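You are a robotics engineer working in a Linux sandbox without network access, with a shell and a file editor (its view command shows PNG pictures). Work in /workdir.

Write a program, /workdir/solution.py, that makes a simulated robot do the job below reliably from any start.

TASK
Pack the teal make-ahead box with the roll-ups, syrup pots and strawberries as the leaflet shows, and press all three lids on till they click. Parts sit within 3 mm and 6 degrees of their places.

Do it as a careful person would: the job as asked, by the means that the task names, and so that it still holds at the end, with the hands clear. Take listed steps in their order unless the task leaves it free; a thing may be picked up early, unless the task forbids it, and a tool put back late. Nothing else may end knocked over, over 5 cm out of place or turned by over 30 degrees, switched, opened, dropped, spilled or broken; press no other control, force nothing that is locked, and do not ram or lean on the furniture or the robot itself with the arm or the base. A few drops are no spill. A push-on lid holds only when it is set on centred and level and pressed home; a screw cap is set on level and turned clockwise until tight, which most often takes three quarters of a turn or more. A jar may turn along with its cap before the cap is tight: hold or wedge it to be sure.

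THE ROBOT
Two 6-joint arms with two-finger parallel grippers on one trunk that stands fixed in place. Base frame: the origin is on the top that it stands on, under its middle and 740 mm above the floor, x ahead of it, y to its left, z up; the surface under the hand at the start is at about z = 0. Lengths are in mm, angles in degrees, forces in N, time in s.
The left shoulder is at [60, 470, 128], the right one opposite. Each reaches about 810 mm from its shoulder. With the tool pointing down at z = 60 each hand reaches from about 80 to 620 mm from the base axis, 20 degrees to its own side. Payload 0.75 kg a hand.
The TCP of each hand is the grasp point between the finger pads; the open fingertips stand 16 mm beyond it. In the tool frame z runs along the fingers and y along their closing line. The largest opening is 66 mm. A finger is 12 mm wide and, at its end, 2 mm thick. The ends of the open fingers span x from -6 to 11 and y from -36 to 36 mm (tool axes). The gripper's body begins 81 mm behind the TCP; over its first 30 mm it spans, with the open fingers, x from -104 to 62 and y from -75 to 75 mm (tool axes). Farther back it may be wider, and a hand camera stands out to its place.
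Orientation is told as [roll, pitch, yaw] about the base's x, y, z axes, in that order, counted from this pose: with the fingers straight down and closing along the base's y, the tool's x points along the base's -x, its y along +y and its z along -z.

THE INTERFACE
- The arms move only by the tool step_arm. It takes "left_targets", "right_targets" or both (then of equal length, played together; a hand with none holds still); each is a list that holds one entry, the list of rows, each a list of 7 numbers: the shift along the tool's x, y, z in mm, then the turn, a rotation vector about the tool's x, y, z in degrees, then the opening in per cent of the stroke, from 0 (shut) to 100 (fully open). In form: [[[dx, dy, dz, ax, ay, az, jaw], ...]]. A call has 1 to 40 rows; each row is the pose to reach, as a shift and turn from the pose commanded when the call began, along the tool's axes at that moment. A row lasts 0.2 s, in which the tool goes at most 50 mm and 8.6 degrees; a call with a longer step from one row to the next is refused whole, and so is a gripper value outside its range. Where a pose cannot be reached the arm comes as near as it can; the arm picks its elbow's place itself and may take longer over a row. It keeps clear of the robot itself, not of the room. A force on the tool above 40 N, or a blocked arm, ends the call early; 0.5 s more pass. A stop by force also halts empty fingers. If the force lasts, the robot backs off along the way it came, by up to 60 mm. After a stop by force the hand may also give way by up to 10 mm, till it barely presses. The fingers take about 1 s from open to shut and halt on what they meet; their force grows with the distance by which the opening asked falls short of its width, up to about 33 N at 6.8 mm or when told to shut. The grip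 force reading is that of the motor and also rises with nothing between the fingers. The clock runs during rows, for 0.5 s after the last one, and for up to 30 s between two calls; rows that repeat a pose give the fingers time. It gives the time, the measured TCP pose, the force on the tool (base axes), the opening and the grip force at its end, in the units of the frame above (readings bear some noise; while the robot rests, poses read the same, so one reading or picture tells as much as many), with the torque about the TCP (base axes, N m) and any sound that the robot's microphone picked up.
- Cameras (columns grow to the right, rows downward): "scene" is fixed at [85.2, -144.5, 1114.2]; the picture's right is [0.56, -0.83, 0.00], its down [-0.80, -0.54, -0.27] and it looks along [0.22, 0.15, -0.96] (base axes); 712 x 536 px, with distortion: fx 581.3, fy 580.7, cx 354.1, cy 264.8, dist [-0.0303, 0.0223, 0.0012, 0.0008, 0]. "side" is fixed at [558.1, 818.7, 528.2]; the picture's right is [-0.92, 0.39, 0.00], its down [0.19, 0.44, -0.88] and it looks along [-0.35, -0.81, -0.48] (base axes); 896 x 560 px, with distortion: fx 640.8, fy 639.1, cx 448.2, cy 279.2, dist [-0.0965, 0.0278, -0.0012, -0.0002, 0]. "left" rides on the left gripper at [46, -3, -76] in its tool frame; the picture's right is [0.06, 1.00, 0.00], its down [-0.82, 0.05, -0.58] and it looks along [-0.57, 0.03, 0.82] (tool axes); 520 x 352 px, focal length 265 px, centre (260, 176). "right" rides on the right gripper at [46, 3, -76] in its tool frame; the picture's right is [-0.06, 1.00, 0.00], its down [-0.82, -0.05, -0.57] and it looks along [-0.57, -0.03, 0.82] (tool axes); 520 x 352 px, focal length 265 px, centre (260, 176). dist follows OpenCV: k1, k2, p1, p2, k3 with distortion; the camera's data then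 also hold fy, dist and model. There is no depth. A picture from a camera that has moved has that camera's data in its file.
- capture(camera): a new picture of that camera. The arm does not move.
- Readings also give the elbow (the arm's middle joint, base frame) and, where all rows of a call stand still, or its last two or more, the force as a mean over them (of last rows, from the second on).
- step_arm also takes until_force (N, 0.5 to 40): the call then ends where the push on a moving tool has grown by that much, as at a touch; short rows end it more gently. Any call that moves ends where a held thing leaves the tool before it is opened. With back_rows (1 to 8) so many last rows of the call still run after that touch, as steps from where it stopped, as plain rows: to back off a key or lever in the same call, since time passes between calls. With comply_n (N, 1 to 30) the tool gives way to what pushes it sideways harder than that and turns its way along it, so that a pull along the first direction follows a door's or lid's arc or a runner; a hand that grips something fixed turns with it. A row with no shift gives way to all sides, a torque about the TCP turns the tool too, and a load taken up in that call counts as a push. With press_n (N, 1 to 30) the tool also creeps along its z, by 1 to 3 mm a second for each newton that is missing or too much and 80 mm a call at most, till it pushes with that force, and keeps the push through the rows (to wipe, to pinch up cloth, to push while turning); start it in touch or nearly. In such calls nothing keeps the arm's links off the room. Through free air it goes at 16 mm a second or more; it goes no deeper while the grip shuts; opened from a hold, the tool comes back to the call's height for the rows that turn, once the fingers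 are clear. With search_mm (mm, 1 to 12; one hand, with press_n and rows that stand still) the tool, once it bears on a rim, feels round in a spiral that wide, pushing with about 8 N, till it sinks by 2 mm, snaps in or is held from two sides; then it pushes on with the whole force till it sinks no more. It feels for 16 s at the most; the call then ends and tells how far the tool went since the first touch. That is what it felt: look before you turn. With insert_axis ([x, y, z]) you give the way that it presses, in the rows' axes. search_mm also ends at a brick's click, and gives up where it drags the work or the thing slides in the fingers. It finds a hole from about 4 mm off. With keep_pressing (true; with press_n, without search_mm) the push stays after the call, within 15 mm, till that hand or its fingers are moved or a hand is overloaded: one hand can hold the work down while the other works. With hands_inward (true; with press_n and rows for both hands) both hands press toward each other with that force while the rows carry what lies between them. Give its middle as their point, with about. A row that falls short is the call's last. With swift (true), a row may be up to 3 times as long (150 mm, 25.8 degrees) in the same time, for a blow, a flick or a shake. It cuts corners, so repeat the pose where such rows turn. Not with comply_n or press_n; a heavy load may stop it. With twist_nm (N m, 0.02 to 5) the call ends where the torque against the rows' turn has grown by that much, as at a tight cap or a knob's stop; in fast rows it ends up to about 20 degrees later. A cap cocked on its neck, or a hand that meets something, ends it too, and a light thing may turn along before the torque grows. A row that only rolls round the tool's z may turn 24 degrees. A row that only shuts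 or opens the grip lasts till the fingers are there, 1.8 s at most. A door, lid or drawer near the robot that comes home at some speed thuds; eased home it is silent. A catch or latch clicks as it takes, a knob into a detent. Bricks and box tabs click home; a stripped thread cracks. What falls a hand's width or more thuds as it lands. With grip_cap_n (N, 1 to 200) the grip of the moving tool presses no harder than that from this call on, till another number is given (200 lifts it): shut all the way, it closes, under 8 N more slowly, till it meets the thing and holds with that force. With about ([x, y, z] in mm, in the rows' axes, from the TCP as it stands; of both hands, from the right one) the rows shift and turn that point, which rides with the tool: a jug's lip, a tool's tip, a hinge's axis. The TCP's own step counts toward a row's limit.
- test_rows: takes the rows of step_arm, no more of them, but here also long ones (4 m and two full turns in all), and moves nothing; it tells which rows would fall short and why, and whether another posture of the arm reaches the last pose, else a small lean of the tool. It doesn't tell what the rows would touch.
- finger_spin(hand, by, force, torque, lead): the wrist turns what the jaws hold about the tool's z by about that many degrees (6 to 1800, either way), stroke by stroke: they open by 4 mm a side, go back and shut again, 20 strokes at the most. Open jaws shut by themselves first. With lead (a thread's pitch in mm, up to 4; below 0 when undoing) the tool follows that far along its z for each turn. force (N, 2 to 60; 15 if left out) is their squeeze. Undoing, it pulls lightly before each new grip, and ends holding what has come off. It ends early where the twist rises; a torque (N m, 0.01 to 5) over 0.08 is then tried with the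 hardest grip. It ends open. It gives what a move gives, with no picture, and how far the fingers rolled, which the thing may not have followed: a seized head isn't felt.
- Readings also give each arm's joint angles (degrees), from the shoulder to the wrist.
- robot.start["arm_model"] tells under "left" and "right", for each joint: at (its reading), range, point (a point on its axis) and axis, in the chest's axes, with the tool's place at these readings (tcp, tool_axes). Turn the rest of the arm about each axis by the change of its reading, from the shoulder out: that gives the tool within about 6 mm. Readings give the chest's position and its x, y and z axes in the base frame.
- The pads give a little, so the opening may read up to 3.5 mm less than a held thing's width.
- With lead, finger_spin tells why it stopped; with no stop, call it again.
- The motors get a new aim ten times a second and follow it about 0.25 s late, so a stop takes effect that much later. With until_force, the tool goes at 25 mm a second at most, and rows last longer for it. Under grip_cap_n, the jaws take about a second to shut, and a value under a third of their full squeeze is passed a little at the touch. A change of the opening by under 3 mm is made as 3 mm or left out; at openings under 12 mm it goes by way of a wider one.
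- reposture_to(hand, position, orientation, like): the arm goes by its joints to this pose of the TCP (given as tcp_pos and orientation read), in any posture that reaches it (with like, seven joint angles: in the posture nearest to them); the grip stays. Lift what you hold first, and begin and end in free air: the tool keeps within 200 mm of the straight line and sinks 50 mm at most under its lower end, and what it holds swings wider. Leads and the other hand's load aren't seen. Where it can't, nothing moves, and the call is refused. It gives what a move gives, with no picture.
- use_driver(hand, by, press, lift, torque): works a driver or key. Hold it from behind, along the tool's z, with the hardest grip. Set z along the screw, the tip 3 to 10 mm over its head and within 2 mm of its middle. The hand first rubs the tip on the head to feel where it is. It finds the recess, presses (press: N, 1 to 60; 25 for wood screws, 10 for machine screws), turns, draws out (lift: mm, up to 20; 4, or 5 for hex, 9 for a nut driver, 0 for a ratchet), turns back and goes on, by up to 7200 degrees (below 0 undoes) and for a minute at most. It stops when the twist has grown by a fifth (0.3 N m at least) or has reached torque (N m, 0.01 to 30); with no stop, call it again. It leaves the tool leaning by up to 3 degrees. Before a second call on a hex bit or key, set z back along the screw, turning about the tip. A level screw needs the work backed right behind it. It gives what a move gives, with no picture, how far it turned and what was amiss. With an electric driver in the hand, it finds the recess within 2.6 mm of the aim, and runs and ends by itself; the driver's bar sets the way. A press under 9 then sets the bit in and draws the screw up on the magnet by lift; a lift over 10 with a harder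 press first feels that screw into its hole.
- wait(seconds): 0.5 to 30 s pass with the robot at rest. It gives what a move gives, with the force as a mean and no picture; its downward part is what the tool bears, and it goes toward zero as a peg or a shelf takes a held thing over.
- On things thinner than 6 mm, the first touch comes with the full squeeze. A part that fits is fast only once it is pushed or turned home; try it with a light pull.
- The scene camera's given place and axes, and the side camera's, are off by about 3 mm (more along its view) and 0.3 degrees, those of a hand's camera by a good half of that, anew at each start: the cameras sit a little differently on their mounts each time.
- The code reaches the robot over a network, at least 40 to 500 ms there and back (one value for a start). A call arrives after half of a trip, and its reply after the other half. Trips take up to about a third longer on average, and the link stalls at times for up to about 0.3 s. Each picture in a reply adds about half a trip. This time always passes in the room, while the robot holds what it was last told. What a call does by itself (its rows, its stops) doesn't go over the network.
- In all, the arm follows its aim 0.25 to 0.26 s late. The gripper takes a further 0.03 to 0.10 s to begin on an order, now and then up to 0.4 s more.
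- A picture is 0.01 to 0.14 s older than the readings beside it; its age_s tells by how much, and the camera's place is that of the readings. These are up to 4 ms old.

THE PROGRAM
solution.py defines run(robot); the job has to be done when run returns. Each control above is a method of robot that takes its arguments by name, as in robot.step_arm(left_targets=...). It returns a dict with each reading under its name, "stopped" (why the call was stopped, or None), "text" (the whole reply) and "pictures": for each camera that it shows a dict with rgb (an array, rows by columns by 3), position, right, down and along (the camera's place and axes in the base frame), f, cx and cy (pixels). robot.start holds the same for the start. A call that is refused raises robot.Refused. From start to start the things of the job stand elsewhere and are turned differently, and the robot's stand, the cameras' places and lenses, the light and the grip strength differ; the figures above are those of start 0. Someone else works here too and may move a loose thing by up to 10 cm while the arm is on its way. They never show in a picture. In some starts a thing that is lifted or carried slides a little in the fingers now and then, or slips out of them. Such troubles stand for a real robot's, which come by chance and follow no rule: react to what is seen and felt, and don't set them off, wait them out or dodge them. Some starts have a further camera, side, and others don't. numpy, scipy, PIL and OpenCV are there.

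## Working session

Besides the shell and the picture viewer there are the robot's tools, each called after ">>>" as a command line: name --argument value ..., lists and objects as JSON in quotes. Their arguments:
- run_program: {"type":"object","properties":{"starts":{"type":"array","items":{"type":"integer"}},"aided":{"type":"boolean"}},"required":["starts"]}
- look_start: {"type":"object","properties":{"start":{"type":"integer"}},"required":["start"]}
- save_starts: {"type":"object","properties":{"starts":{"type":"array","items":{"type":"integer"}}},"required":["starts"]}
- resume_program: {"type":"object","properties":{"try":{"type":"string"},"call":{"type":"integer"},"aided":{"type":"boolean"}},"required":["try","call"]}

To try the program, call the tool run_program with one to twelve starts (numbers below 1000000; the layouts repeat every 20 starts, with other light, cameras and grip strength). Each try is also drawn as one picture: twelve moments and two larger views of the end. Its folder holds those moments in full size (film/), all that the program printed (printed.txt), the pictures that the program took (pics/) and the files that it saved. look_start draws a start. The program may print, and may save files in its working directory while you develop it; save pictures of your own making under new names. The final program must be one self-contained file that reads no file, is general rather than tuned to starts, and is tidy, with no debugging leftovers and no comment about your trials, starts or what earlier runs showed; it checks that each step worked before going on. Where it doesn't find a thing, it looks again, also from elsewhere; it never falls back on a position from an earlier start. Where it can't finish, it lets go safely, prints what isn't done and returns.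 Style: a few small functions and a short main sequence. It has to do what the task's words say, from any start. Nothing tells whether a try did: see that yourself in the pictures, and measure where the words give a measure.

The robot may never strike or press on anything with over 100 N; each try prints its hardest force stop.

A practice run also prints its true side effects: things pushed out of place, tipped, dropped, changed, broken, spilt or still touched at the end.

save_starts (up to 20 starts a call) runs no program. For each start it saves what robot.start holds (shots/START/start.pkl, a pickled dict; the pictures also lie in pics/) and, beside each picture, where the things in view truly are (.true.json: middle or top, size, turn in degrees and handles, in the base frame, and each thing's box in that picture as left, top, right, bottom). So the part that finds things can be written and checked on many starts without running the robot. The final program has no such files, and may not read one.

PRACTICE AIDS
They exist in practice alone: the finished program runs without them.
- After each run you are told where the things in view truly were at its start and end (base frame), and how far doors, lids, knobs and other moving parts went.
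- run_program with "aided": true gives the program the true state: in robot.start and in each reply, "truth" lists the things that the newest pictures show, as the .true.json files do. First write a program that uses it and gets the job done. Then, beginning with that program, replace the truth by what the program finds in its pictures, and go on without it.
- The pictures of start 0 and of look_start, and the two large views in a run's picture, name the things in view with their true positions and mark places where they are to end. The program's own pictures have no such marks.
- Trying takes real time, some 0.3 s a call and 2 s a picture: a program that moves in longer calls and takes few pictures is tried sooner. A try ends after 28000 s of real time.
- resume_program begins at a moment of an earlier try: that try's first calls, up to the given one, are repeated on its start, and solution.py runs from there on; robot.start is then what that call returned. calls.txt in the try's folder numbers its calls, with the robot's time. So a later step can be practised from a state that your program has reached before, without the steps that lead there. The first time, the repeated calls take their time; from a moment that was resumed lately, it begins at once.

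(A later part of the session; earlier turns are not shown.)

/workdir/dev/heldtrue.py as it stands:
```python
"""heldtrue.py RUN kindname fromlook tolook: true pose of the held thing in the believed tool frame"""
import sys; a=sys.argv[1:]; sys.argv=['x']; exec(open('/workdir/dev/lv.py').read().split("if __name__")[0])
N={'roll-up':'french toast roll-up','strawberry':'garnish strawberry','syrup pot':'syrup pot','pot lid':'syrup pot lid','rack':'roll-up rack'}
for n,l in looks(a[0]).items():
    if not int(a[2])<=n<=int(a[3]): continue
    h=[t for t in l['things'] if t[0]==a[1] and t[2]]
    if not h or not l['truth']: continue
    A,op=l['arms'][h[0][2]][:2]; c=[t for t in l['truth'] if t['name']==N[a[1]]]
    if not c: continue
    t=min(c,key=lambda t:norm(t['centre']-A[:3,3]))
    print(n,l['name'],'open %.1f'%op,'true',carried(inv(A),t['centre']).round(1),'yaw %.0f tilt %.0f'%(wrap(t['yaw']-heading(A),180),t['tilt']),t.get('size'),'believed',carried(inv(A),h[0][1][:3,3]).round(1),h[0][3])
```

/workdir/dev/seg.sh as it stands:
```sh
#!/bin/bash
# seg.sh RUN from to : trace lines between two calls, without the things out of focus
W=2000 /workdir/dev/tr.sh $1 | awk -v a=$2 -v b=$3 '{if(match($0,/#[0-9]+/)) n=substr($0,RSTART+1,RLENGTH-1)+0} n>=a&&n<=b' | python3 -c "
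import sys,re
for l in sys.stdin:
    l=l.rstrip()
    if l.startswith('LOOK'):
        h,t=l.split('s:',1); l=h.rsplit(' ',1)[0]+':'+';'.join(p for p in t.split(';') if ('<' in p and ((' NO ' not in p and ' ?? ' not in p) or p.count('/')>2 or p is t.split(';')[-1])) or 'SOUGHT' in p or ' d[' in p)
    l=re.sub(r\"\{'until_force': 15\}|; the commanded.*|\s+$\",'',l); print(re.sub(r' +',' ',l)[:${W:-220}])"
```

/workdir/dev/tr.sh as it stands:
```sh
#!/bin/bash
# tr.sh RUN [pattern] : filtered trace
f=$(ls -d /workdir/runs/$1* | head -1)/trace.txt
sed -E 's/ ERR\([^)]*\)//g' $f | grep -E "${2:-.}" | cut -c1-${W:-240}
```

```bash
cd /workdir && W=200 dev/seg.sh 032_start60 251 303 | grep -v "^--"; python3 dev/heldtrue.py 032_start60 roll-up 97 120
```

```text
 #251 t=469 l (435.9 223.8 32.6 | 90.0 tilt 11.0) o19.0 F[0.4, -0.1, 1.9] g9.1 {'grip_cap_n': 4}
 #252 t=472 l (436.2 223.7 57.3 | 90.3 tilt 10.8) o19.6 F[0.1, 0.3, -1.8] g4.7 miss [ 0.2 -0.1 -0.4]
LOOK 95 #253 left: roll-up <0.86/0.86/1 0.97/0.97/2>
 #254 t=475 l (434.7 221.3 122.3 | 90.1 tilt 10.5) o19.6 F[0.0, -0.7, -3.1] g4.4 miss [-0.8 -0.9 0. ]
 #255 t=480 l (167.2 59.4 126.4 | 89.8 tilt 10.8) o19.6 F[-0.6, 2.6, -2.0] g4.9 miss [-1.3 3.3 4.2]
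LOOK 96 #256 left: box <0.99/0.99/1 0.99/0.99/1>; rack <0.96/0.90/0 0.98/0.92/0>; roll-up <0.84/0.84/1 0.97/0.97/2>
LOOK 97 #257 right: box <0.97/0.90/1 0.98/0.91/1>; rack <0.84/0.74/0 0.84/0.74/0>; roll-up ?? <0.45/0.45/1 0.46/0.47/1 0.48/0.49/1>
 #258 t=487 l (169.4 54.0 49.6 | 89.7 tilt 11.1) o19.6 F[-0.4, -2.1, 1.1] g4.4 miss [ 0.7 -2. -3. ]
 #259 t=488 l (168.5 54.4 42.7 | 89.5 tilt 11.0) o19.6 F[0.3, -0.5, 0.8] g4.9 miss [-0.1 -1.6 0.1]
LOOK 98 #260 left: box <0.59/0.58/0 1.00/0.72/0>; rack <0.95/0.87/0 0.93/0.87/0>; roll-up <0.76/0.76/0 0.91/0.91/1> d[ 4.8 0.1 0.6 0. -0.3 0.1]
LOOK 99 #261 right: box <0.97/0.91/1 0.98/0.91/0>; rack <0.79/0.71/0 0.82/0.72/0>; roll-up <0.81/0.81/1 0.84/0.83/0> d[-1.1 -0.3 -1.2 0. -0.3 0.1]
 #262 t=492 l (168.4 54.0 39.1 | 89.4 tilt 10.9) o19.6 F[-1.1, 1.4, 1.2] g4.2 miss [-0.2 1.9 -1.8] OFF [2. 9.7 0.5]
 #263 t=494 l (169.3 52.0 31.4 | 89.3 tilt 10.9) o19.5 F[-1.4, 1.8, 1.4] g4.9 miss [ 0.7 -0. -1.5]
LOOK 100 #264 left: box <0.70/0.72/0 0.82/0.81/0>; rack <0.89/0.82/0 0.89/0.82/0>; roll-up <0.84/0.84/1 0.84/0.84/0>
LOOK 101 #265 right: box <0.96/0.89/1 0.97/0.89/0>; rack <0.86/0.74/0 0.83/0.72/0>; roll-up ?? <0.42/0.42/1 0.60/0.60/0 0.60/0.60/0> OFF [0.4 2.4 0.4]
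 #266 t=498 l (169.6 51.7 31.0 | 89.4 tilt 10.9) o29.6 F[0.1, -0.4, 0.9] g0.1
 #267 t=501 l (157.7 50.8 95.4 | 89.6 tilt 10.8) o29.6 F[0.9, -0.2, -1.7] g0.0 miss [ 0.6 -1.3 -0.3]
 #268 t=503 l (151.2 87.9 133.4 | 89.8 tilt 11.0) o65.7 F[0.2, -3.7, -0.1] g0.1 miss [ 1.8 -2.3 -0.6]
LOOK 102 #269 left: box <0.87/0.84/1 0.88/0.84/1>; rack <0.84/0.81/1 0.85/0.81/0>; roll-up <0.64/0.65/9 0.65/0.65/1> d[-2.4 2.1 -0. 0. 0.5 -0.2]
 #270 t=506 l (154.1 51.5 96.9 | 89.4 tilt 10.8) o65.7 F[-0.5, 1.9, -0.7] g0.1 miss [-0.9 -1.1 1.2]
LOOK 103 #271 left: box <0.94/0.87/1 0.94/0.88/0>; rack <0.89/0.88/2 0.92/0.89/0>; roll-up <0.69/0.69/7 0.86/0.86/7> d[-3.2 0.2 -0.6 -0.2 0.1 -0. ]
LOOK 104 #272 right: box <0.99/0.90/0 0.98/0.90/0>; rack <0.72/0.67/0 0.74/0.68/0>
CHECK roll-up False offset [ 5.26 -0.08 0.66] tries 1 rel [-5.2 1.2 -0.6 -0.1 0.6 -0.3] TRUE in box (-51.0 -27.0 21.0 | 0.0 tilt 0.0) 14
 #273 t=512 l (155.5 48.7 97.6 | 89.2 tilt 11.2) o28.6 F[0.2, 2.1, -0.2] g0.0
 #274 t=516 l (163.3 48.5 54.3 | 89.3 tilt 11.1) o28.6 F[0.4, -1.0, 1.4] g0.1 miss [ 0. -1.1 0.4]
LOOK 105 #275 left: roll-up <0.83/0.83/6 0.83/0.83/7>
 #276 t=518 l (167.1 48.8 33.5 | 89.3 tilt 11.0) o28.6 F[0.6, -1.5, 0.4] g0.0 miss [-0.4 -0.3 0.5]
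 #277 t=521 l (168.0 49.4 32.7 | 89.3 tilt 11.0) o19.0 F[-0.9, 0.2, 1.5] g7.3 {'grip_cap_n': 4}
 #278 t=523 l (167.9 56.0 37.2 | 89.7 tilt 11.0) o19.2 F[0.4, -4.7, -0.3] g4.5 miss [-0.6 0.9 -0.2]
LOOK 106 #279 left: box <0.61/0.60/0 0.71/0.71/0>; rack <0.92/0.85/1 0.94/0.87/0>; roll-up <0.75/0.75/5 0.93/0.93/4> d[ 6.9 0.4 3.2 -0. -1.1 0.6]
LOOK 107 #280 right: box <0.99/0.91/0 0.99/0.91/0>; rack <0.80/0.71/0 0.80/0.72/0>; roll-up <0.80/0.80/1 0.86/0.86/0>
 #281 t=527 l (168.5 51.7 32.7 | 88.9 tilt 11.1) o19.2 F[-1.1, 2.2, 2.0] g4.3 miss [-0.1 2.1 -1.2]
 #282 t=528 l (169.1 49.0 33.2 | 88.8 tilt 10.9) o19.2 F[-0.9, 4.3, -0.1] g4.4 miss [ 0.5 -0.6 -0.7]
 #283 t=530 l (169.2 48.5 33.3 | 88.8 tilt 11.0) o29.2 F[-0.7, 1.4, 0.7] g0.0
 #284 t=533 l (155.9 48.4 95.4 | 88.9 tilt 11.4) o29.2 F[-0.9, -0.6, -1.9] g0.0 miss [-1.3 -1.2 -0.4]
 #285 t=535 l (149.4 88.8 133.4 | 89.4 tilt 11.2) o66.0 F[0.0, -3.3, -0.8] g0.1 miss [-0.1 -0.9 -0.6]
LOOK 108 #286 left: box <0.87/0.84/2 0.87/0.83/1>; rack <0.84/0.81/1 0.85/0.82/0>; roll-up <0.53/0.54/8 0.58/0.59/1> d[-1.4 2.7 -0.2 0. 0.4 0.2]
 #287 t=538 l (152.8 51.2 94.9 | 89.6 tilt 11.0) o66.0 F[-0.8, 2.7, 0.4] g0.0 miss [-0.9 -0.5 -0.8]
LOOK 109 #288 left: box <0.94/0.87/1 0.94/0.88/0>; rack <0.91/0.90/0 0.91/0.90/0>; roll-up <0.55/0.55/5 0.71/0.71/9>
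LOOK 110 #289 right: box <0.98/0.90/0 0.97/0.90/0>; rack <0.81/0.72/0 0.80/0.71/0>
CHECK roll-up False offset [3.4 0.07 0.5 ] tries 2 rel [-3.3 2.1 -0.3 -0.2 0.5 0.2] TRUE in box (-50.0 -28.0 21.0 | 0.0 tilt 0.0) 27
 #290 t=544 l (153.7 49.2 95.4 | 89.8 tilt 11.1) o30.0 F[-0.3, 1.5, 0.1] g0.1
 #291 t=547 l (163.1 51.4 53.7 | 90.3 tilt 11.0) o30.0 F[-0.5, 0.0, 0.5] g0.0 miss [ 0.7 0. -0.4]
LOOK 111 #292 left: roll-up <0.68/0.68/11 0.81/0.81/11> d[-3.8 -0.4 -0.6 -0.2 0.1 -0.4]
 #293 t=550 l (166.3 48.2 34.6 | 89.7 tilt 11.0) o30.0 F[0.1, -1.3, 0.6] g0.0 miss [-0.3 0.7 1.2]
 #294 t=552 l (167.1 48.4 33.5 | 89.4 tilt 11.0) o17.9 F[-0.4, -0.2, 1.4] g4.3 {'grip_cap_n': 4}
 #295 t=555 l (167.2 57.2 39.6 | 89.5 tilt 11.0) o18.9 F[1.2, -5.2, -1.5] g4.8 miss [-1.3 -0.3 1.8]
LOOK 112 #296 left: box <0.66/0.67/0 0.73/0.75/0>; rack <0.91/0.83/7 0.88/0.85/0> d[ 2.6 0.4 -0. -0. -0. -0.2]; roll-up <0.75/0.75/3 0.91/0.91/3> d[ 6. -0. 1.6 -0. -1.5 0.5]
LOOK 113 #297 right: box <0.97/0.89/1 0.97/0.89/0>; rack <0.74/0.66/0 0.74/0.67/0>; roll-up <0.83/0.83/0 0.86/0.85/0>
 #298 t=559 l (167.6 52.7 36.5 | 89.0 tilt 11.0) o18.9 F[0.0, -0.6, 0.7] g5.2 miss [-0.4 -0.4 1.1]
 #299 t=560 l (167.5 52.9 35.6 | 88.9 tilt 11.0) o29.8 F[1.0, -0.9, 1.4] g0.1
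 #300 t=563 l (155.7 53.9 95.9 | 89.1 tilt 11.1) o29.8 F[0.6, 0.1, -2.2] g0.0 miss [-0.1 0.2 0.1]
 #301 t=565 l (148.8 94.3 133.4 | 89.1 tilt 10.9) o65.8 F[1.8, -2.5, -0.8] g0.0 miss [ 0.7 0.9 -0.6]
LOOK 114 #302 left: box <0.89/0.84/1 0.90/0.84/1>; rack <0.72/0.76/3 0.69/0.74/0> d[ 1.3 0.5 -0. 0. 0. -0.3]; roll-up ?? <0.48/0.49/9 0.57/0.58/1>
 #303 t=568 l (155.0 57.2 96.2 | 89.2 tilt 10.8) o65.8 F[-0.6, 2.3, 0.0] g0.1 miss [-0.1 -2.1 0.5]
97 right open 19.6 true [ 3.9 -9.1  8.5] yaw 0 tilt 8 [95.0, 25.0, 26.0] believed [ 1.4 -0.   9.4] None
98 left open 19.6 true [ 3.7 -9.5  9.3] yaw 0 tilt 8 [95.0, 25.0, 26.0] believed [ 6.4 -0.1  8.6] True
99 right open 19.6 true [ 3.6 -9.6  9.3] yaw 0 tilt 8 [95.0, 25.0, 26.0] believed [ 5.3 -0.   9.9] True
100 left open 19.5 true [ 4.  -9.   8.9] yaw -0 tilt 8 [95.0, 25.0, 26.0] believed [ 6.1 -0.   9.2] True
101 right open 19.5 true [ 4.  -9.1  8.9] yaw 1 tilt 9 [95.0, 25.0, 26.0] believed [ 6.1 -0.   9.1] None
106 left open 19.2 true [  6.2 -10.4  10.6] yaw 0 tilt 14 [95.0, 25.0, 26.0] believed [ 9.6 -0.3 10.4] True
107 right open 19.2 true [  7.1 -10.4  10.6] yaw 0 tilt 14 [95.0, 25.0, 26.0] believed [ 8.8 -0.3 11.4] True
112 left open 18.9 true [ 6.8 -9.5 11.2] yaw 0 tilt 28 [95.0, 25.0, 26.0] believed [ 8.2 -0.3 12.5] True
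113 right open 18.9 true [ 6.8 -9.5 11.3] yaw 0 tilt 28 [95.0, 25.0, 26.0] believed [ 8.3 -0.3 12.7] True
```

```bash
cd /workdir && wc -l dev/src/*.py && cat dev/src/a_geometry.py dev/src/b_vision.py
```

```text
  172 dev/src/a_geometry.py
  206 dev/src/b_vision.py
  203 dev/src/c_parts.py
   70 dev/src/d_belief.py
  234 dev/src/e_arm.py
  250 dev/src/f_room.py
  530 dev/src/g_job.py
 1665 total
"""Packs the make-ahead box as its leaflet shows and presses the three lids on.

The scene camera finds the things; the hand cameras measure them by matching
outlines of known shapes. The same pictures calibrate the arms, whose motor
readings are some degrees off. Lengths are in mm, angles in degrees.
"""
from collections import namedtuple
from contextlib import suppress
from dataclasses import dataclass
from functools import lru_cache
from itertools import islice, product

import cv2
import numpy as np
from numpy.linalg import inv, norm
from scipy import ndimage
from scipy.linalg import block_diag
from scipy.signal import fftconvolve
from scipy.spatial import ConvexHull
from scipy.spatial.transform import Rotation


# ---------------------------------------------------------------- geometry

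def pose(place=(0, 0, 0), turn=(0, 0, 0)):
    """A 4 x 4 pose from a place and a rotation vector."""
    T = np.eye(4)
    T[:3, :3] = cv2.Rodrigues(np.radians(np.asarray(turn, float)))[0]
    T[:3, 3] = place
    return T


def level(x=0, y=0, z=0, yaw=0):
    return pose((x, y, z), (0, 0, yaw))


def twist(T):
    """The place and the rotation vector of a pose, as six numbers."""
    return np.r_[T[:3, 3], Rotation.from_matrix(T[:3, :3]).as_rotvec(degrees=True)]


def nudged(T, step):
    return T @ pose(step[:3], step[3:])


DOWN = pose(turn=(0, 180, 0))


def raised(T, height):
    return level(z=height) @ T


def adjoint(T):
    """Turns small steps of the frame T into steps of the frame that T is told in."""
    R = T[:3, :3]
    return np.block([[R, np.radians(np.cross(T[:3, 3], R, axisb=0, axisc=0))], [0 * R, R]])


def heading(T):
    return np.degrees(np.arctan2(T[1, 0], T[0, 0]))


def upright(T, z=None):
    """The level pose with the same place and heading, or else at this height."""
    return level(T[0, 3], T[1, 3], T[2, 3] if z is None else z, heading(T))


def apart(A, B):
    """The distance between two poses, seen from above."""
    return norm(A[:2, 3] - B[:2, 3])


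def wrap(angle, period=360):
    return (angle + period / 2) % period - period / 2


def carried(T, points):
    return np.asarray(points, float) @ T[:3, :3].T + T[:3, 3]


def variances(*spreads):
    return np.diag(np.square(np.array(spreads, float)))


def block(xs, ys, zs):
    return np.array([(x, y, z) for x in xs for y in ys for z in zs], float)


def lathe(profile, sides=32):
    """The corners of a round solid from its (radius, height) profile."""
    a = np.arange(sides) * 2 * np.pi / sides
    return np.vstack([np.c_[r * np.cos(a), r * np.sin(a), np.full(sides, z)] for r, z in profile])


def rounded(x, y, radius, profile, steps=3):
    """Copies of an (outset, height) profile round a rectangle with round corners."""
    out, z = np.array(profile, float).T
    loop = []
    for k, (sx, sy) in enumerate([(1, 1), (-1, 1), (-1, -1), (1, -1)]):
        for a in (k + np.linspace(0, 1, steps + 1)) * np.pi / 2:
            loop.append(np.c_[sx * (x - radius) + (radius + out) * np.cos(a),
                              sy * (y - radius) + (radius + out) * np.sin(a), z])
    return loop


def wall(loop):
    """The convex pieces between neighbouring profiles of a closed loop."""
    return [np.r_[a, b] for a, b in zip(loop, loop[1:] + loop[:1]) if norm(a - b) > 1e-6]


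class Shape:
    """A union of convex solids, with sample points along its edges."""

    def __init__(self, solids, spacing=3.0):
        hulls = [ConvexHull(points) for points in solids]
        self.corners = [h.points[h.vertices] for h in hulls]
        self.planes = [np.unique(h.equations.round(5), axis=0) for h in hulls]
        every = np.vstack(self.corners)
        self.bounds = block(*zip(every.min(0), every.max(0)))
        samples = []
        for k, hull in enumerate(hulls):
            rows = self._edge_samples(hull, spacing)
            for planes in self.planes[:k] + self.planes[k + 1:]:
                rows = rows[(rows[:, :3] @ planes[:, :3].T + planes[:, 3]).max(1) > 0.02]
            samples.append(rows)
        samples = np.vstack(samples)
        self.points, self.along, self.face_a, self.face_b = np.split(samples[:, :12], 4, axis=1)
        self.length, self.broad_a, self.broad_b = samples[:, 12], samples[:, 13] > 20, samples[:, 14] > 20
        self.sharp = (self.face_a * self.face_b).sum(1) < 0.6

    @staticmethod
    def _edge_samples(hull, spacing):
        rows, normals = [], hull.equations[:, :3]
        for i, triangle in enumerate(hull.simplices):
            for corner, j in enumerate(hull.neighbors[i]):
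                if j > i and normals[i] @ normals[j] < 0.9999:
                    a, b = hull.points[np.delete(triangle, corner)]
                    size = norm(b - a)
                    n = max(1, round(size / spacing))
                    breadths = norm(np.cross(hull.points[hull.simplices[[i, j]]] - a, b - a), axis=2).max(1) / size
                    rows += [[*(a + (b - a) * (m + 0.5) / n), *(b - a) / size,
                              *normals[i], *normals[j], size / n, *breadths] for m in range(n)]
        return np.array(rows)

    @staticmethod
    def _near(seen, rays, grow):
        """Which rays pass through the rectangle round these points of a camera's frame."""
        if seen[:, 2].min() < 5:
            return np.full(len(rays), seen[:, 2].max() > 5)
        flat, margin = seen[:, :2] / seen[:, 2:], (2 * abs(grow) + 0.1) / seen[:, 2].min()
        return ((rays[:, :2] > flat.min(0) - margin) & (rays[:, :2] < flat.max(0) + margin)).all(1)

    def depth(self, T, rays, grow=0.0):
        """How deep the rays (x, y, 1) of a camera go before they meet the shape at T."""
        depth, back = np.full(len(rays), np.inf), inv(T)
        if not self._near(carried(T, self.bounds), rays, grow).any():
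            return depth
        origin, ways = back[:3, 3], rays @ back[:3, :3].T
        for corners, planes in zip(self.corners, self.planes):
            near = self._near(carried(T, corners), rays, grow)
            if near.any():
                slope = ways[near] @ planes[:, :3].T + 1e-12
                t = -(planes[:, :3] @ origin + planes[:, 3] - grow) / slope
                enter, leave = np.where(slope < 0, t, 0).max(1), np.where(slope > 0, t, np.inf).min(1)
                depth[near] = np.minimum(depth[near], np.where(enter < leave, enter, np.inf))
        return depth

    def gap(self, points):
        """About how far the nearest of these points is from the shape, up to 15; negative inside."""
        low, high = self.bounds[0] - 15, self.bounds[-1] + 15
        points = points[((points > low) & (points < high)).all(1)]
        return min((points @ planes[:, :3].T + planes[:, 3]).max(1).min(initial=15) for planes in self.planes)


# ---------------------------------------------------------------- pictures

GRAZE = 0.3
WOOD = np.array([190, 152, 110])
WOOD_RANGE = ((18, 46), (0.25, 0.58), (60, 252))


def in_range(image, bounds):
    """From 0 to 1: whether colours lie within soft bounds of hue, saturation and value."""
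    hsv = cv2.cvtColor(image.astype(np.float32), cv2.COLOR_RGB2HSV)
    hsv[..., 0] = (hsv[..., 0] + 60) % 360 - 60
    low, high = np.array(bounds, float).T
    return np.clip(np.minimum(hsv - low, high - hsv) / (4, 0.12, 50) + 0.5, 0, 1).prod(-1)


class View:
    """A picture without distortion."""

    def __init__(self, picture):
        rgb = picture["rgb"]
        self.focal = picture["f"]
        self.centre = np.array([picture["cx"], picture["cy"]]) - 0.5
        if picture.get("dist") is not None:
            u, v = self.centre
            given = np.array([[self.focal, 0, u], [0, picture["fy"], v], [0, 0, 1]])
            ideal = np.array([[self.focal, 0, u], [0, self.focal, v], [0, 0, 1]])
            rgb = cv2.undistort(rgb, given, np.array(picture["dist"], float), None, ideal)
        self.image = cv2.GaussianBlur(rgb.astype(np.float32), (0, 0), 0.6)
        self.size = np.array(rgb.shape[1::-1])
        turn = Rotation.from_matrix(np.c_[picture["right"], picture["down"], picture["along"]])
        self.told_pose = pose(picture["position"], turn.as_rotvec(degrees=True))

    def pixels(self, points):
        return points[..., :2] / points[..., 2:] * self.focal + self.centre

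    def rays(self, pixels):
        return np.c_[(pixels - self.centre) / self.focal, np.ones(len(pixels))]

    def holds(self, pixels):
        return ((pixels > 3) & (pixels < self.size - 4)).all(-1)

    def colours(self, pixels):
        return cv2.remap(self.image, pixels.astype(np.float32), None, cv2.INTER_LINEAR,
                         borderMode=cv2.BORDER_REPLICATE)

    def likeness(self, bounds):
        """How well each pixel lies in a colour range, with the table top as a white card."""
        wood = in_range(self.image, WOOD_RANGE) > 0.5
        gain = WOOD / np.median(self.image[wood], axis=0) if wood.mean() > 0.03 else 1
        return in_range(self.image * gain, bounds)


class Outline:
    """The edges of a shape that a view shows, given the shape's pose T in the camera."""

    def __init__(self, view, shape, T, covers=()):
        points, turn = carried(T, shape.points), T[:3, :3]
        rays = points @ turn / norm(points, axis=1, keepdims=True)
        a, b = -(shape.face_a * rays).sum(1), -(shape.face_b * rays).sum(1)
        drawn = np.where(shape.sharp, (a > 0) | (b > 0), a * b < 0)
        # A broad face at a grazing angle mirrors what lies beyond it, so its far edge does not show.
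        mirror = (np.maximum(a, b) < GRAZE) & np.where(a > b, shape.broad_a, shape.broad_b)
        i = np.flatnonzero(drawn & ~mirror & (points[:, 2] > 20))
        i = i[view.holds(view.pixels(points[i]))]
        for cover, place, grow in [*covers, (shape, T, -0.1)]:
            i = i[cover.depth(place, points[i] / points[i, 2:], grow) > points[i, 2] - 0.3]
        points, self.index = points[i], i
        self.pixels, self.play = view.pixels(points), 0.3 * view.focal / points[:, 2]
        step = view.pixels(points + 0.1 * shape.along[i] @ turn.T) - self.pixels + 1e-9
        self.tangent = step / norm(step, axis=1, keepdims=True)
        self.normal = self.tangent @ [[0, 1], [-1, 0]]
        inside = [np.isfinite(shape.depth(T, view.rays(self.pixels + s * self.normal))) for s in (0.6, -0.6)]
        self.normal[inside[0]] *= -1
        self.outer = inside[0] != inside[1]
        self.weight = np.minimum(10 * norm(step, axis=1) * shape.length[i], 6) * np.where(self.outer, 1, 0.3)
        pull = np.c_[self.normal, -(self.normal * points[:, :2]).sum(1) / points[:, 2]]
        pull = pull * view.focal / points[:, 2:] @ turn
        self.slopes = np.c_[pull, np.radians(np.cross(shape.points[i], pull))]

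    def evidence(self, view, tints, reach):
        """Where edges cross each sample's normal, and how much each looks like the shape's."""
        steps = np.arange(-2 * reach - 6, 2 * reach + 7) / 2
        line = self.pixels[:, None] + steps[:, None] * self.normal[:, None]
        strips = [view.colours(line + s * self.tangent[:, None]) for s in (-1, 0, 1)]
        colour = sum(strips) / 3
        scale = ndimage.uniform_filter1d(colour.mean(2), 9, axis=1) + 40
        change = norm(np.roll(colour, -1, 1) - np.roll(colour, 1, 1), axis=2) / scale
        sideways = norm(strips[2] - strips[0], axis=2) / scale / 2
        before, after = np.roll(change, 1, 1), np.roll(change, -1, 1)
        peak = (change > before) & (change >= after) & (abs(steps) <= reach)
        offset = steps + peak * 0.25 * (before - after) / np.minimum(before - 2 * change + after, -1e-6)
        hues = np.array([tint(colour) for tint in tints])
        drop = np.clip((np.roll(hues, 4, 2) - np.roll(hues, -4, 2)).max(0), -0.2, 0.8)
        likeness = np.where(self.outer[:, None], 0.2 + drop, 0.6)
        return offset, peak * likeness * change ** 2 / (change ** 2 + 4 * sideways ** 2 + 0.04 ** 2)


def best_guess(outline, strength, doubt, reach):
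    """The step of pose, among those that the doubt allows, that lays most samples on edges."""
    random = np.random.default_rng(0)
    rows, middle = np.arange(len(strength))[:, None], strength.shape[1] // 2
    mean, spread, firmness = np.zeros(6), doubt, inv(doubt)
    for blur in np.geomspace(max(reach / 5, 1.5), 0.8, 6):
        field = np.minimum(ndimage.gaussian_filter1d(strength, 2 * blur, axis=1) * 5 * blur, 1)
        guesses = random.multivariate_normal(mean, spread, 600, check_valid="ignore")
        columns = np.clip(np.rint(2 * outline.slopes @ guesses.T).astype(int) + middle, 0, 2 * middle)
        score = 0.1 * outline.weight @ field[rows, columns] - 0.5 * (guesses @ firmness * guesses).sum(1)
        best = guesses[np.argsort(score)[-30:]]
        mean, spread = best[-8:].mean(0), 1.5 * np.cov(best.T)
    return mean


Fit = namedtuple("Fit", "pose information pull share score length surprise")


def match(view, shape, tints, T, doubt, covers=()):
    """Lays a shape on its edges, starting from T with the covariance doubt.

    Gives the pose, the information and the pull that the edges have on it, and how much
    they confirm of the silhouette (share) and of the whole length of edges in view (score);
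    None if little is in view.
    """
    expected, firmness = T, inv(doubt)
    for stage in range(4):
        outline = Outline(view, shape, T, covers)
        if outline.weight.sum() < 25:
            return None
        J = outline.slopes
        if stage == 0:
            reach = int(np.clip(3 * np.sqrt(np.percentile((J @ doubt * J).sum(1), 80)), 3, 60))
            T = nudged(T, best_guess(outline, outline.evidence(view, tints, reach)[1], doubt, reach))
            continue
        offset, strength = outline.evidence(view, tints, 7)
        step, so_far = np.zeros(6), twist(inv(expected) @ T)
        for blur in np.geomspace(2.5 / stage, 0.6, 6):
            miss, width = offset - (J @ step)[:, None], np.hypot(blur, outline.play)
            vote = strength * np.exp(-0.5 * (miss / width[:, None]) ** 2)
            total = vote.sum(1)
            weight = outline.weight * total / (total + 0.15) / (15 * width ** 2)
            information = J.T @ (J * weight[:, None])
            pull = J.T @ (weight * (vote * miss).sum(1) / (total + 1e-9))
            step += np.linalg.solve(information + firmness, pull - firmness @ (so_far + step))
        T = nudged(T, step)
    confirmed = np.minimum(total / np.where(outline.outer, 0.6, 0.45), 1)
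    share, score = (np.average(confirmed, weights=outline.weight * k + 1e-6) for k in (outline.outer, 1))
    shift = twist(inv(expected) @ T)
    return Fit(T, information, firmness @ shift, share, score, outline.weight.sum(), shift @ firmness @ shift)


CELL = 2.5
TABLE = np.stack(np.meshgrid(np.arange(-40, 600, CELL), np.arange(-620, 660, CELL), indexing="ij"), -1)
OPEN_TABLE = (TABLE[..., 0] < 540) & (norm(TABLE, axis=2) > 130)


def footprint(solids, yaw):
    """A pattern that is positive under the solids and negative round them."""
    corners = [carried(level(yaw=yaw), solid)[:, 1::-1] / CELL for solid in solids]
    half = int(abs(np.vstack(corners)).max()) + 7

    def filled(groups):
        mask = np.zeros((2 * half + 1, 2 * half + 1), np.uint8)
        for points in groups:
            cv2.fillConvexPoly(mask, cv2.convexHull(np.rint((points + half) * 8).astype(np.int32)), 1, shift=3)
        return mask

    inside, distance = filled(corners), ndimage.distance_transform_edt(1 - filled([np.vstack(corners)]))
    round_it = (distance > 1) & (distance < 5)
    return (inside / inside.sum() - round_it / round_it.sum()).astype(np.float32)


def roundness(plan, radius):
    """Up to 1: how much of a circle round each cell the edges of a picture follow."""
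    slopes = cv2.Sobel(plan, -1, 1, 0) + 1j * cv2.Sobel(plan, -1, 0, 1)
    edges = (slopes ** 2).sum(-1)
    edges /= abs(edges) + (0.5 * plan.mean(-1) + 20) ** 2
    steps = np.arange(-12, 13) * CELL
    ways = steps + 1j * steps[:, None]
    ring = np.exp(-((abs(ways) - radius) / CELL) ** 2 - 2j * np.angle(ways))
    return fftconvolve(edges, ring / abs(ring).sum(), "same").real


def likely_places(view, camera, kind):
    """Where a kind of thing stands out in its colour or by its round rim: (x, y, yaw), the likeliest first."""
    solids = kind.solids[:kind.coloured]
    corners = np.vstack(solids)
    likeness = np.max([view.likeness(colour) for colour in kind.colours], axis=0)
    layers, plans = np.dstack([kind.tints[0](view.image), likeness]).astype(np.float32), []
    for z in [kind.top] if kind.rim else np.linspace(corners[:, 2].min(), corners[:, 2].max(), 5)[2:]:
        seen = carried(inv(camera), np.dstack([TABLE, np.full(TABLE.shape[:2], z + 3 - kind.bottom)]))
        pixels = view.pixels(np.maximum(seen, (-np.inf, -np.inf, 1))).astype(np.float32)
        plans.append(cv2.remap(layers, pixels, None, cv2.INTER_LINEAR, borderMode=cv2.BORDER_REPLICATE))
    plan = np.mean(plans, axis=0)
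    yaws = [0] if len(kind.turns) > 2 else np.arange(0, 180, np.degrees(5 / abs(corners[:, :2]).max()))
    patterns = [footprint(solids, yaw) for yaw in yaws]
    coloured = plan[..., 1] * (view.holds(pixels) & OPEN_TABLE)
    scores = np.array([cv2.filter2D(coloured, -1, pattern.clip(0)) for pattern in patterns])
    if kind.rim:
        scores = (roundness(view.colours(pixels), kind.rim) - 0.4) * np.clip(2.5 * scores, 0, 1)
    else:
        scores *= [cv2.filter2D(plan.sum(-1), -1, pattern) for pattern in patterns]
    best, room = scores.max(0), max(13, int(np.ptp(corners[:, :2], axis=0).min() / CELL))
    peaks = np.argwhere((best == ndimage.maximum_filter(best, room)) & (best > 0.04))
    peaks = sorted(map(tuple, peaks), key=lambda cell: -best[cell])
    return [(*TABLE[i, j], yaws[scores[:, i, j].argmax()]) for i, j in peaks]
```

```bash
cd /workdir && cat dev/src/c_parts.py dev/src/d_belief.py
```

```text
# ---------------------------------------------------------------- the parts
# A part's origin is the middle of its underside, a roll-up's is on its axis.
# The box's x points to its pot end.

SIGNS = (-1, 1)
TRAY_FLOOR = 4.3


def box_solids():
    solids = wall(rounded(114.8, 93, 6.8, [(-3.2, 0), (0, 3.2), (0, 55.2), (-0.8, 56), (-2.2, 56),
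                                           (-3, 55.2), (-3, 0.5)]))
    ring = wall(rounded(21.65, 21.65, 21.65, [(0, 1), (0, 10.9), (-2.15, 10.9), (-2.15, 1)], 4))
    for s in SIGNS:
        solids += [block((17, 58), (s * y - 1.43, s * y + 1.43), (1, 13)) for y in (20.55, 73.55)]
        solids += [block((56.6, 59.4), (s * 19.4, s * 74.7), (1, 13.01))]
        solids += [block((9 + k * 2.6, 9 + k * 5.45), (s * 83.3, s * 91), (1, 42.5)) for k in SIGNS]
        solids += [block((106, 113), (s * 2.6, s * 5.45), (1, 42.5))]
        solids += [piece + (83.5, s * 47, 0) for piece in ring]
    return solids + [block((-112.3, 112.3), (-90.5, 90.5), (0.6, 3))]


def divider_solids(half, ribs):
    plate = np.r_[block((4.7 - half, half - 4.7), (-2, 2), [0]), block((-half, half), (-2, 2), (4.7, 46))]
    return [plate] + [block((s * 2.6, s * 5.5), (-6, 6), (0.2, 38.5)) for s in SIGNS if ribs]


def rack_solids():
    solids = [block((-54, 54), (-86, 86), (0, 3)), block((-29.8, 29.8), (-1.8, 1.8), (1, 40))]
    for s in SIGNS:
        for k in SIGNS:
            solids += [block((s * 50.9, s * 53.9), (k * 12, k * 79), (1, 12))]
            solids += [block((s * 31.2, s * 36.9), (k * y - 1.85, k * y + 1.85), (1, 15))
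                       for y in (10.5, 41.65, 48.6, 79.7)]
    return solids


def roll_solids():
    profile = [(10.7, -47.6), (12.8, -44.8), (12.8, 44.8), (10.7, 47.6)]
    return [lathe(profile)[:, [2, 0, 1]]]


def pot_solids():
    collar = rounded(21.4, 21.4, 21.4, [(0, 26.5), (0, 33), (-1.9, 33), (-1.9, 26.5)], 6)
    return [lathe([(18.3, 0), (19.4, 26.6)])] + wall(collar)


def berry_solids():
    profile = [(7.4, -18.5), (11.1, -17.5), (15.1, -12), (16.6, -5), (15.4, 2), (13.2, 9), (9.7, 16),
               (5.6, 22), (1.5, 23.6)]
    lying = level(-0.5, -0.3, 14.2, -9.3) @ pose(turn=(0, 24.2, 0))
    return [carried(lying, lathe(profile, 24)[:, [2, 0, 1]])]


def handle_solids():
    return [np.vstack(rounded(34.8, 7.8, 2, [(0, 12), (0, 25.3), (-1.7, 27)], 2))]


def tray_solids():
    rim = [(-1, 0), (0, 3), (0, 9.5), (-1, 10.5), (-2.5, 10.5), (-3.5, 9.5), (-4, 0.2)]
    return wall(rounded(160, 155, 14, rim)) + [np.vstack(rounded(158, 153, 12, [(0, 0.1), (0, TRAY_FLOOR)]))]


def both_fingers(finger, opening):
    return [(np.array(finger) + (0, opening / 2, 0)) * (1, s, 1) for s in SIGNS]


PAD = (3, 0, 16)          # the middle of the fingertips, in the tool's frame
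FINGER_OUTLINE = [(8.75, 0, 16), (-1.5, 0, 16), (23.2, 36.7, -60), (-29.85, 7.9, -62)]
FINGER = np.r_[block((-1.5, 8.75), (0, 1.5), [16]), block((-18, 18), (1, 18.5), [-24]),
               block((-28, 29), (2.5, 26), [-48]), block((-22, 22), (3, 26), [-78])]
HAND = [block((-22, 22), (-75, 75), (-105, -78.5)), block((-35, 25), (-30, 30), (-240, -100)),
        block((-104, -30), (-32, 32), (-150, -101))]
CAMERA = block((30, 70), (-24, 24), (-100, -62))
HAND_SKIN = Shape(HAND + [CAMERA], 25).points


@lru_cache
def hand_shape(opening):
    return Shape(both_fingers(FINGER, opening) + HAND + [CAMERA], 5)


def contrast(more, less, gain):
    """A tint that tells how much the colour channels 'more' outweigh the channels 'less'."""
    def tint(colours):
        a, b = colours[..., more].mean(-1), colours[..., less].mean(-1)
        return gain * (a - b) / (a + b + 20)
    return tint


def teal(colours):
    return np.clip(contrast([1, 2], [0], 5)(colours), -0.1, 1)


def white(colours):
    return np.log(colours.min(-1) + 20)


def bright(colours):
    return 2 * white(colours)


def golden(colours):
    red, green, blue = np.moveaxis(colours, -1, 0)
    hue = (green - blue) / (abs(red - blue) + 3) + 0.3 * blue / (red + 5)
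    return np.clip(np.minimum(WARM(colours), 7.5 * (hue - 0.45)), -0.3, 2)


def yellow(colours):
    red, green, blue = np.moveaxis(colours, -1, 0)
    return np.clip(4 * np.minimum(2 * green - red - blue, red - blue) / (green + 20), -0.1, 2.5)


def black(colours):
    return np.clip((110 - colours.max(-1)) / 50, 0, 1)


WARM, COOL, RED = contrast([0], [2], 2.5), contrast([2], [0], 4), contrast([0], [1], 2.5)
TEAL_RANGE = ((160, 200), (0.36, 2), (20, 999))
WHITE_RANGE = ((-99, 999), (-1, 0.36), (105, 999))
ROUND, HALVES = range(0, 360, 15), (0, 180)


@dataclass(eq=False)
class Kind:
    """A kind of thing: how it looks, and how it is held."""

    name: str
    count: int
    solids: list
    tints: list               # functions of colour, one of which falls across its silhouette
    colours: list             # bounds of hue, saturation and value
    coloured: int = 1         # so many of the first solids show those colours
    rim: float = 0            # the radius of a round rim by which it is told sooner than by colour
    clear: tuple = ()         # further solids, which are milky and show no sure outline
    turns: tuple = HALVES     # the turns about z that leave it the same
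    twins: tuple = (0,)       # the turns at which it looks much alike
    holds: tuple = ()         # x, y, z where the fingers may close on it, and the yaw of their closing line from y
    past: float = 0           # how far the fingertips go past that point
    width: float = 0          # between the fingers
    squeeze: float = 200      # N
    leans: tuple = ((0, 0, 0),)  # how the tool may lean sideways and backward, and twist
    slants: tuple = ()        # further leans, good only for fishing it out of a corner
    soft: bool = False        # it flattens in the grip
    vague: float = 0          # the share by which its size may seem to differ
    swing: tuple = (0.3, 2.5, 0.3)  # how far it is apt to turn between the fingers, in the tool's axes
    axes: tuple = (0, 2)      # those of its axes whose direction can be seen

    def __post_init__(self):
        self.shape = Shape(self.solids)
        self.body = Shape([*self.solids, *self.clear]) if self.clear else self.shape
        self.bottom, self.top = self.body.bounds[[0, -1], 2]

    def doubt(self, shift, rise, tilt):
        """A covariance of its pose, with a yaw that moves its ends about as far as the shift."""
        yaw = 0 if self.turns is ROUND else np.degrees(0.8 * shift / abs(self.shape.bounds[:, :2]).max())
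        return variances(shift, shift, rise, tilt, tilt, yaw + 0.1)

    def grips(self, leans):
        """The poses in which the tool can hold it, apart from those that its symmetry gives."""
        spins = HALVES if len(self.turns) == 1 else [0]
        return [level(*hold) @ level(yaw=spin) @ pose(turn=lean) @ DOWN @ pose((-PAD[0], 0, self.past - PAD[2]))
                for hold, spin, lean in product(self.holds, spins, leans)]

    def encloses(self, other, T):
        """Whether the middle of another kind of thing at T lies within its bounds."""
        middle, bounds = carried(T, other.shape.bounds.mean(0)), self.body.bounds
        return (abs(middle - bounds.mean(0)) < np.ptp(bounds, axis=0) / 2 + 2).all()

    def fills(self, opening):
        """Whether fingers that have shut to this opening hold it."""
        return max(1.5, self.width - 8) < opening < self.width + 3


TRAY = Kind("tray", 2, tray_solids(), [COOL], [((-99, 999), (-1, 0.35), (35, 999))], coloured=16, twins=(0, 90))
BOX = Kind("box", 1, box_solids(), [teal], [TEAL_RANGE], coloured=16, turns=(0,), twins=HALVES, vague=0.006,
           holds=[(-113.3, 0, 42, 90), (-14, 91.5, 42), (-14, -91.5, 42)], past=12, width=3, swing=(3, 3, 1))
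LID = Kind("box lid", 1, handle_solids(), [teal], [TEAL_RANGE],
           clear=[block((-118.5, 118.5), (-96.5, 96.5), (0, 12))],
           holds=[(0, 0, 21)], past=4, width=15.6, leans=[(0, lean, 0) for lean in (0, -14, 14)])
RACK = Kind("rack", 1, rack_solids(), [WARM], [((17, 31), (0.5, 2), (90, 999))],
            holds=[(0, 0, 30)], past=10, width=3.6)
LONG = Kind("long divider", 1, divider_solids(88.5, True), [white], [WHITE_RANGE],
            holds=[(0, 0, 32)], past=6, width=12, leans=[(0, lean, 0) for lean in (0, -20, 20)])
SHORT = Kind("short divider", 1, divider_solids(50, False), [white], [WHITE_RANGE],
             holds=[(0, 0, 37)], past=10, width=4, leans=[(0, lean, 0) for lean in (0, -20, 20)])
ROLL = Kind("roll-up", 4, roll_solids(), [golden], [((27, 40), (0.56, 2), (40, 999))], axes=(0,),
            holds=[(0, 0, 0)], past=5, width=25.6, squeeze=4, soft=True, vague=0.015,
            leans=[(lean, 0, 0) for lean in (0, -11, 11, -17, 17)])
CAP = Kind("pot lid", 2, [lathe([(24.1, 0), (24.1, 10.5)])], [yellow], [((39, 62), (0.52, 2), (60, 999))],
           turns=ROUND, axes=(2,), holds=[(0, 0, 6)], past=3.5, width=48, squeeze=8,
           leans=[(0, lean, 0) for lean in (0, 12, 24)])
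BERRY = Kind("strawberry", 2, berry_solids(), [RED], [((-15, 12), (0.5, 2), (30, 999))],
             turns=(0,), twins=range(0, 360, 30), axes=(0,),
             holds=[(0, 0, 12.2, 90)], past=4.5, width=43, squeeze=5, swing=(1, 0, 1), vague=0.025,
             leans=[(0, lean, 0) for lean in (0, -10, 10)],
             slants=list(product((0, -12, 12), (0, -12, 12), (0, -20, 20))))
POT = Kind("syrup pot", 2, pot_solids(), [contrast([0], [1], 5), bright],
           [((8, 29), (0.25, 2), (40, 999)), WHITE_RANGE],     # glare may turn the syrup white
           rim=20, turns=ROUND, axes=(2,), holds=[(0, 0, 29.5)], past=7, width=42, squeeze=8,
           leans=[(0, lean, 0) for lean in (0, -12)])
KINDS = [TRAY, BOX, LID, RACK, ROLL, CAP, BERRY, LONG, SHORT, POT]


# ---------------------------------------------------------------- what is where

class Belief:
    """A Kalman filter over the poses of cameras and things and the errors of the arms."""

    def __init__(self):
        self.links, self.doubt = [], np.zeros((0, 0))

    def add(self, link, doubt):
        self.links.append(link)
        self.doubt = block_diag(self.doubt, doubt)
        return slice(len(self.doubt) - len(doubt), len(self.doubt))

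    def between(self, camera, thing):
        """The thing's pose in the camera, its slopes in the filter's state, and its covariance."""
        place = thing.place()
        J = thing.slopes(place) - camera.slopes(place)
        T = inv(camera.place()) @ place
        shake = adjoint(inv(T)) @ variances(0.2, 0.2, 0.3, 0.05, 0.05, 0.05) @ adjoint(inv(T)).T
        misfit = variances(*[norm(T[:3, 3]) / 1200] * 3, 0.1, 0.1, 0.1)
        misfit[:3, :3] += np.outer(inv(T)[:3, 3], inv(T)[:3, 3]) * thing.vague ** 2
        return T, J, J @ self.doubt @ J.T + shake + misfit

    def update(self, camera, thing, fit):
        so_far = np.zeros(len(self.doubt))
        for _ in range(3):
            T, J, spread = self.between(camera, thing)
            gain = self.doubt @ J.T @ inv(np.eye(6) + fit.information @ spread)
            total = gain @ (fit.information @ (twist(inv(T) @ fit.pose) + J @ so_far) + fit.pull)
            for link in self.links:
                link.correct((total - so_far)[link.span])
            so_far = total
        self.doubt -= gain @ fit.information @ J @ self.doubt
        self.doubt = (self.doubt + self.doubt.T) / 2


class Link:
    """A frame with an uncertain pose, fixed in the room or riding on a parent link."""

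    def __init__(self, belief, T, doubt, parent=None, vague=0):
        self.belief, self.pose, self.parent, self.vague = belief, T, parent, vague
        self.span = belief.add(self, doubt)

    def place(self):
        return self.parent.place() @ self.pose if self.parent else self.pose

    def ancestors(self):
        return [self.parent, *self.parent.ancestors()] if self.parent else []

    def own_slopes(self):
        return np.eye(6)

    def slopes(self, frame):
        """How a frame that rides on this link moves with the filter's state."""
        J = self.parent.slopes(frame) if self.parent else np.zeros((6, len(self.belief.doubt)))
        J[:, self.span] = adjoint(inv(frame) @ self.place()) @ self.own_slopes()
        return J

    def correct(self, step):
        self.pose = nudged(self.pose, step)

    def loosen(self, doubt):
        self.belief.doubt[self.span, self.span] += doubt

    def restart(self, T, doubt, parent=None):
        self.pose, self.parent = T, parent
        self.belief.doubt[self.span] = self.belief.doubt[:, self.span] = 0
        self.loosen(doubt)
```

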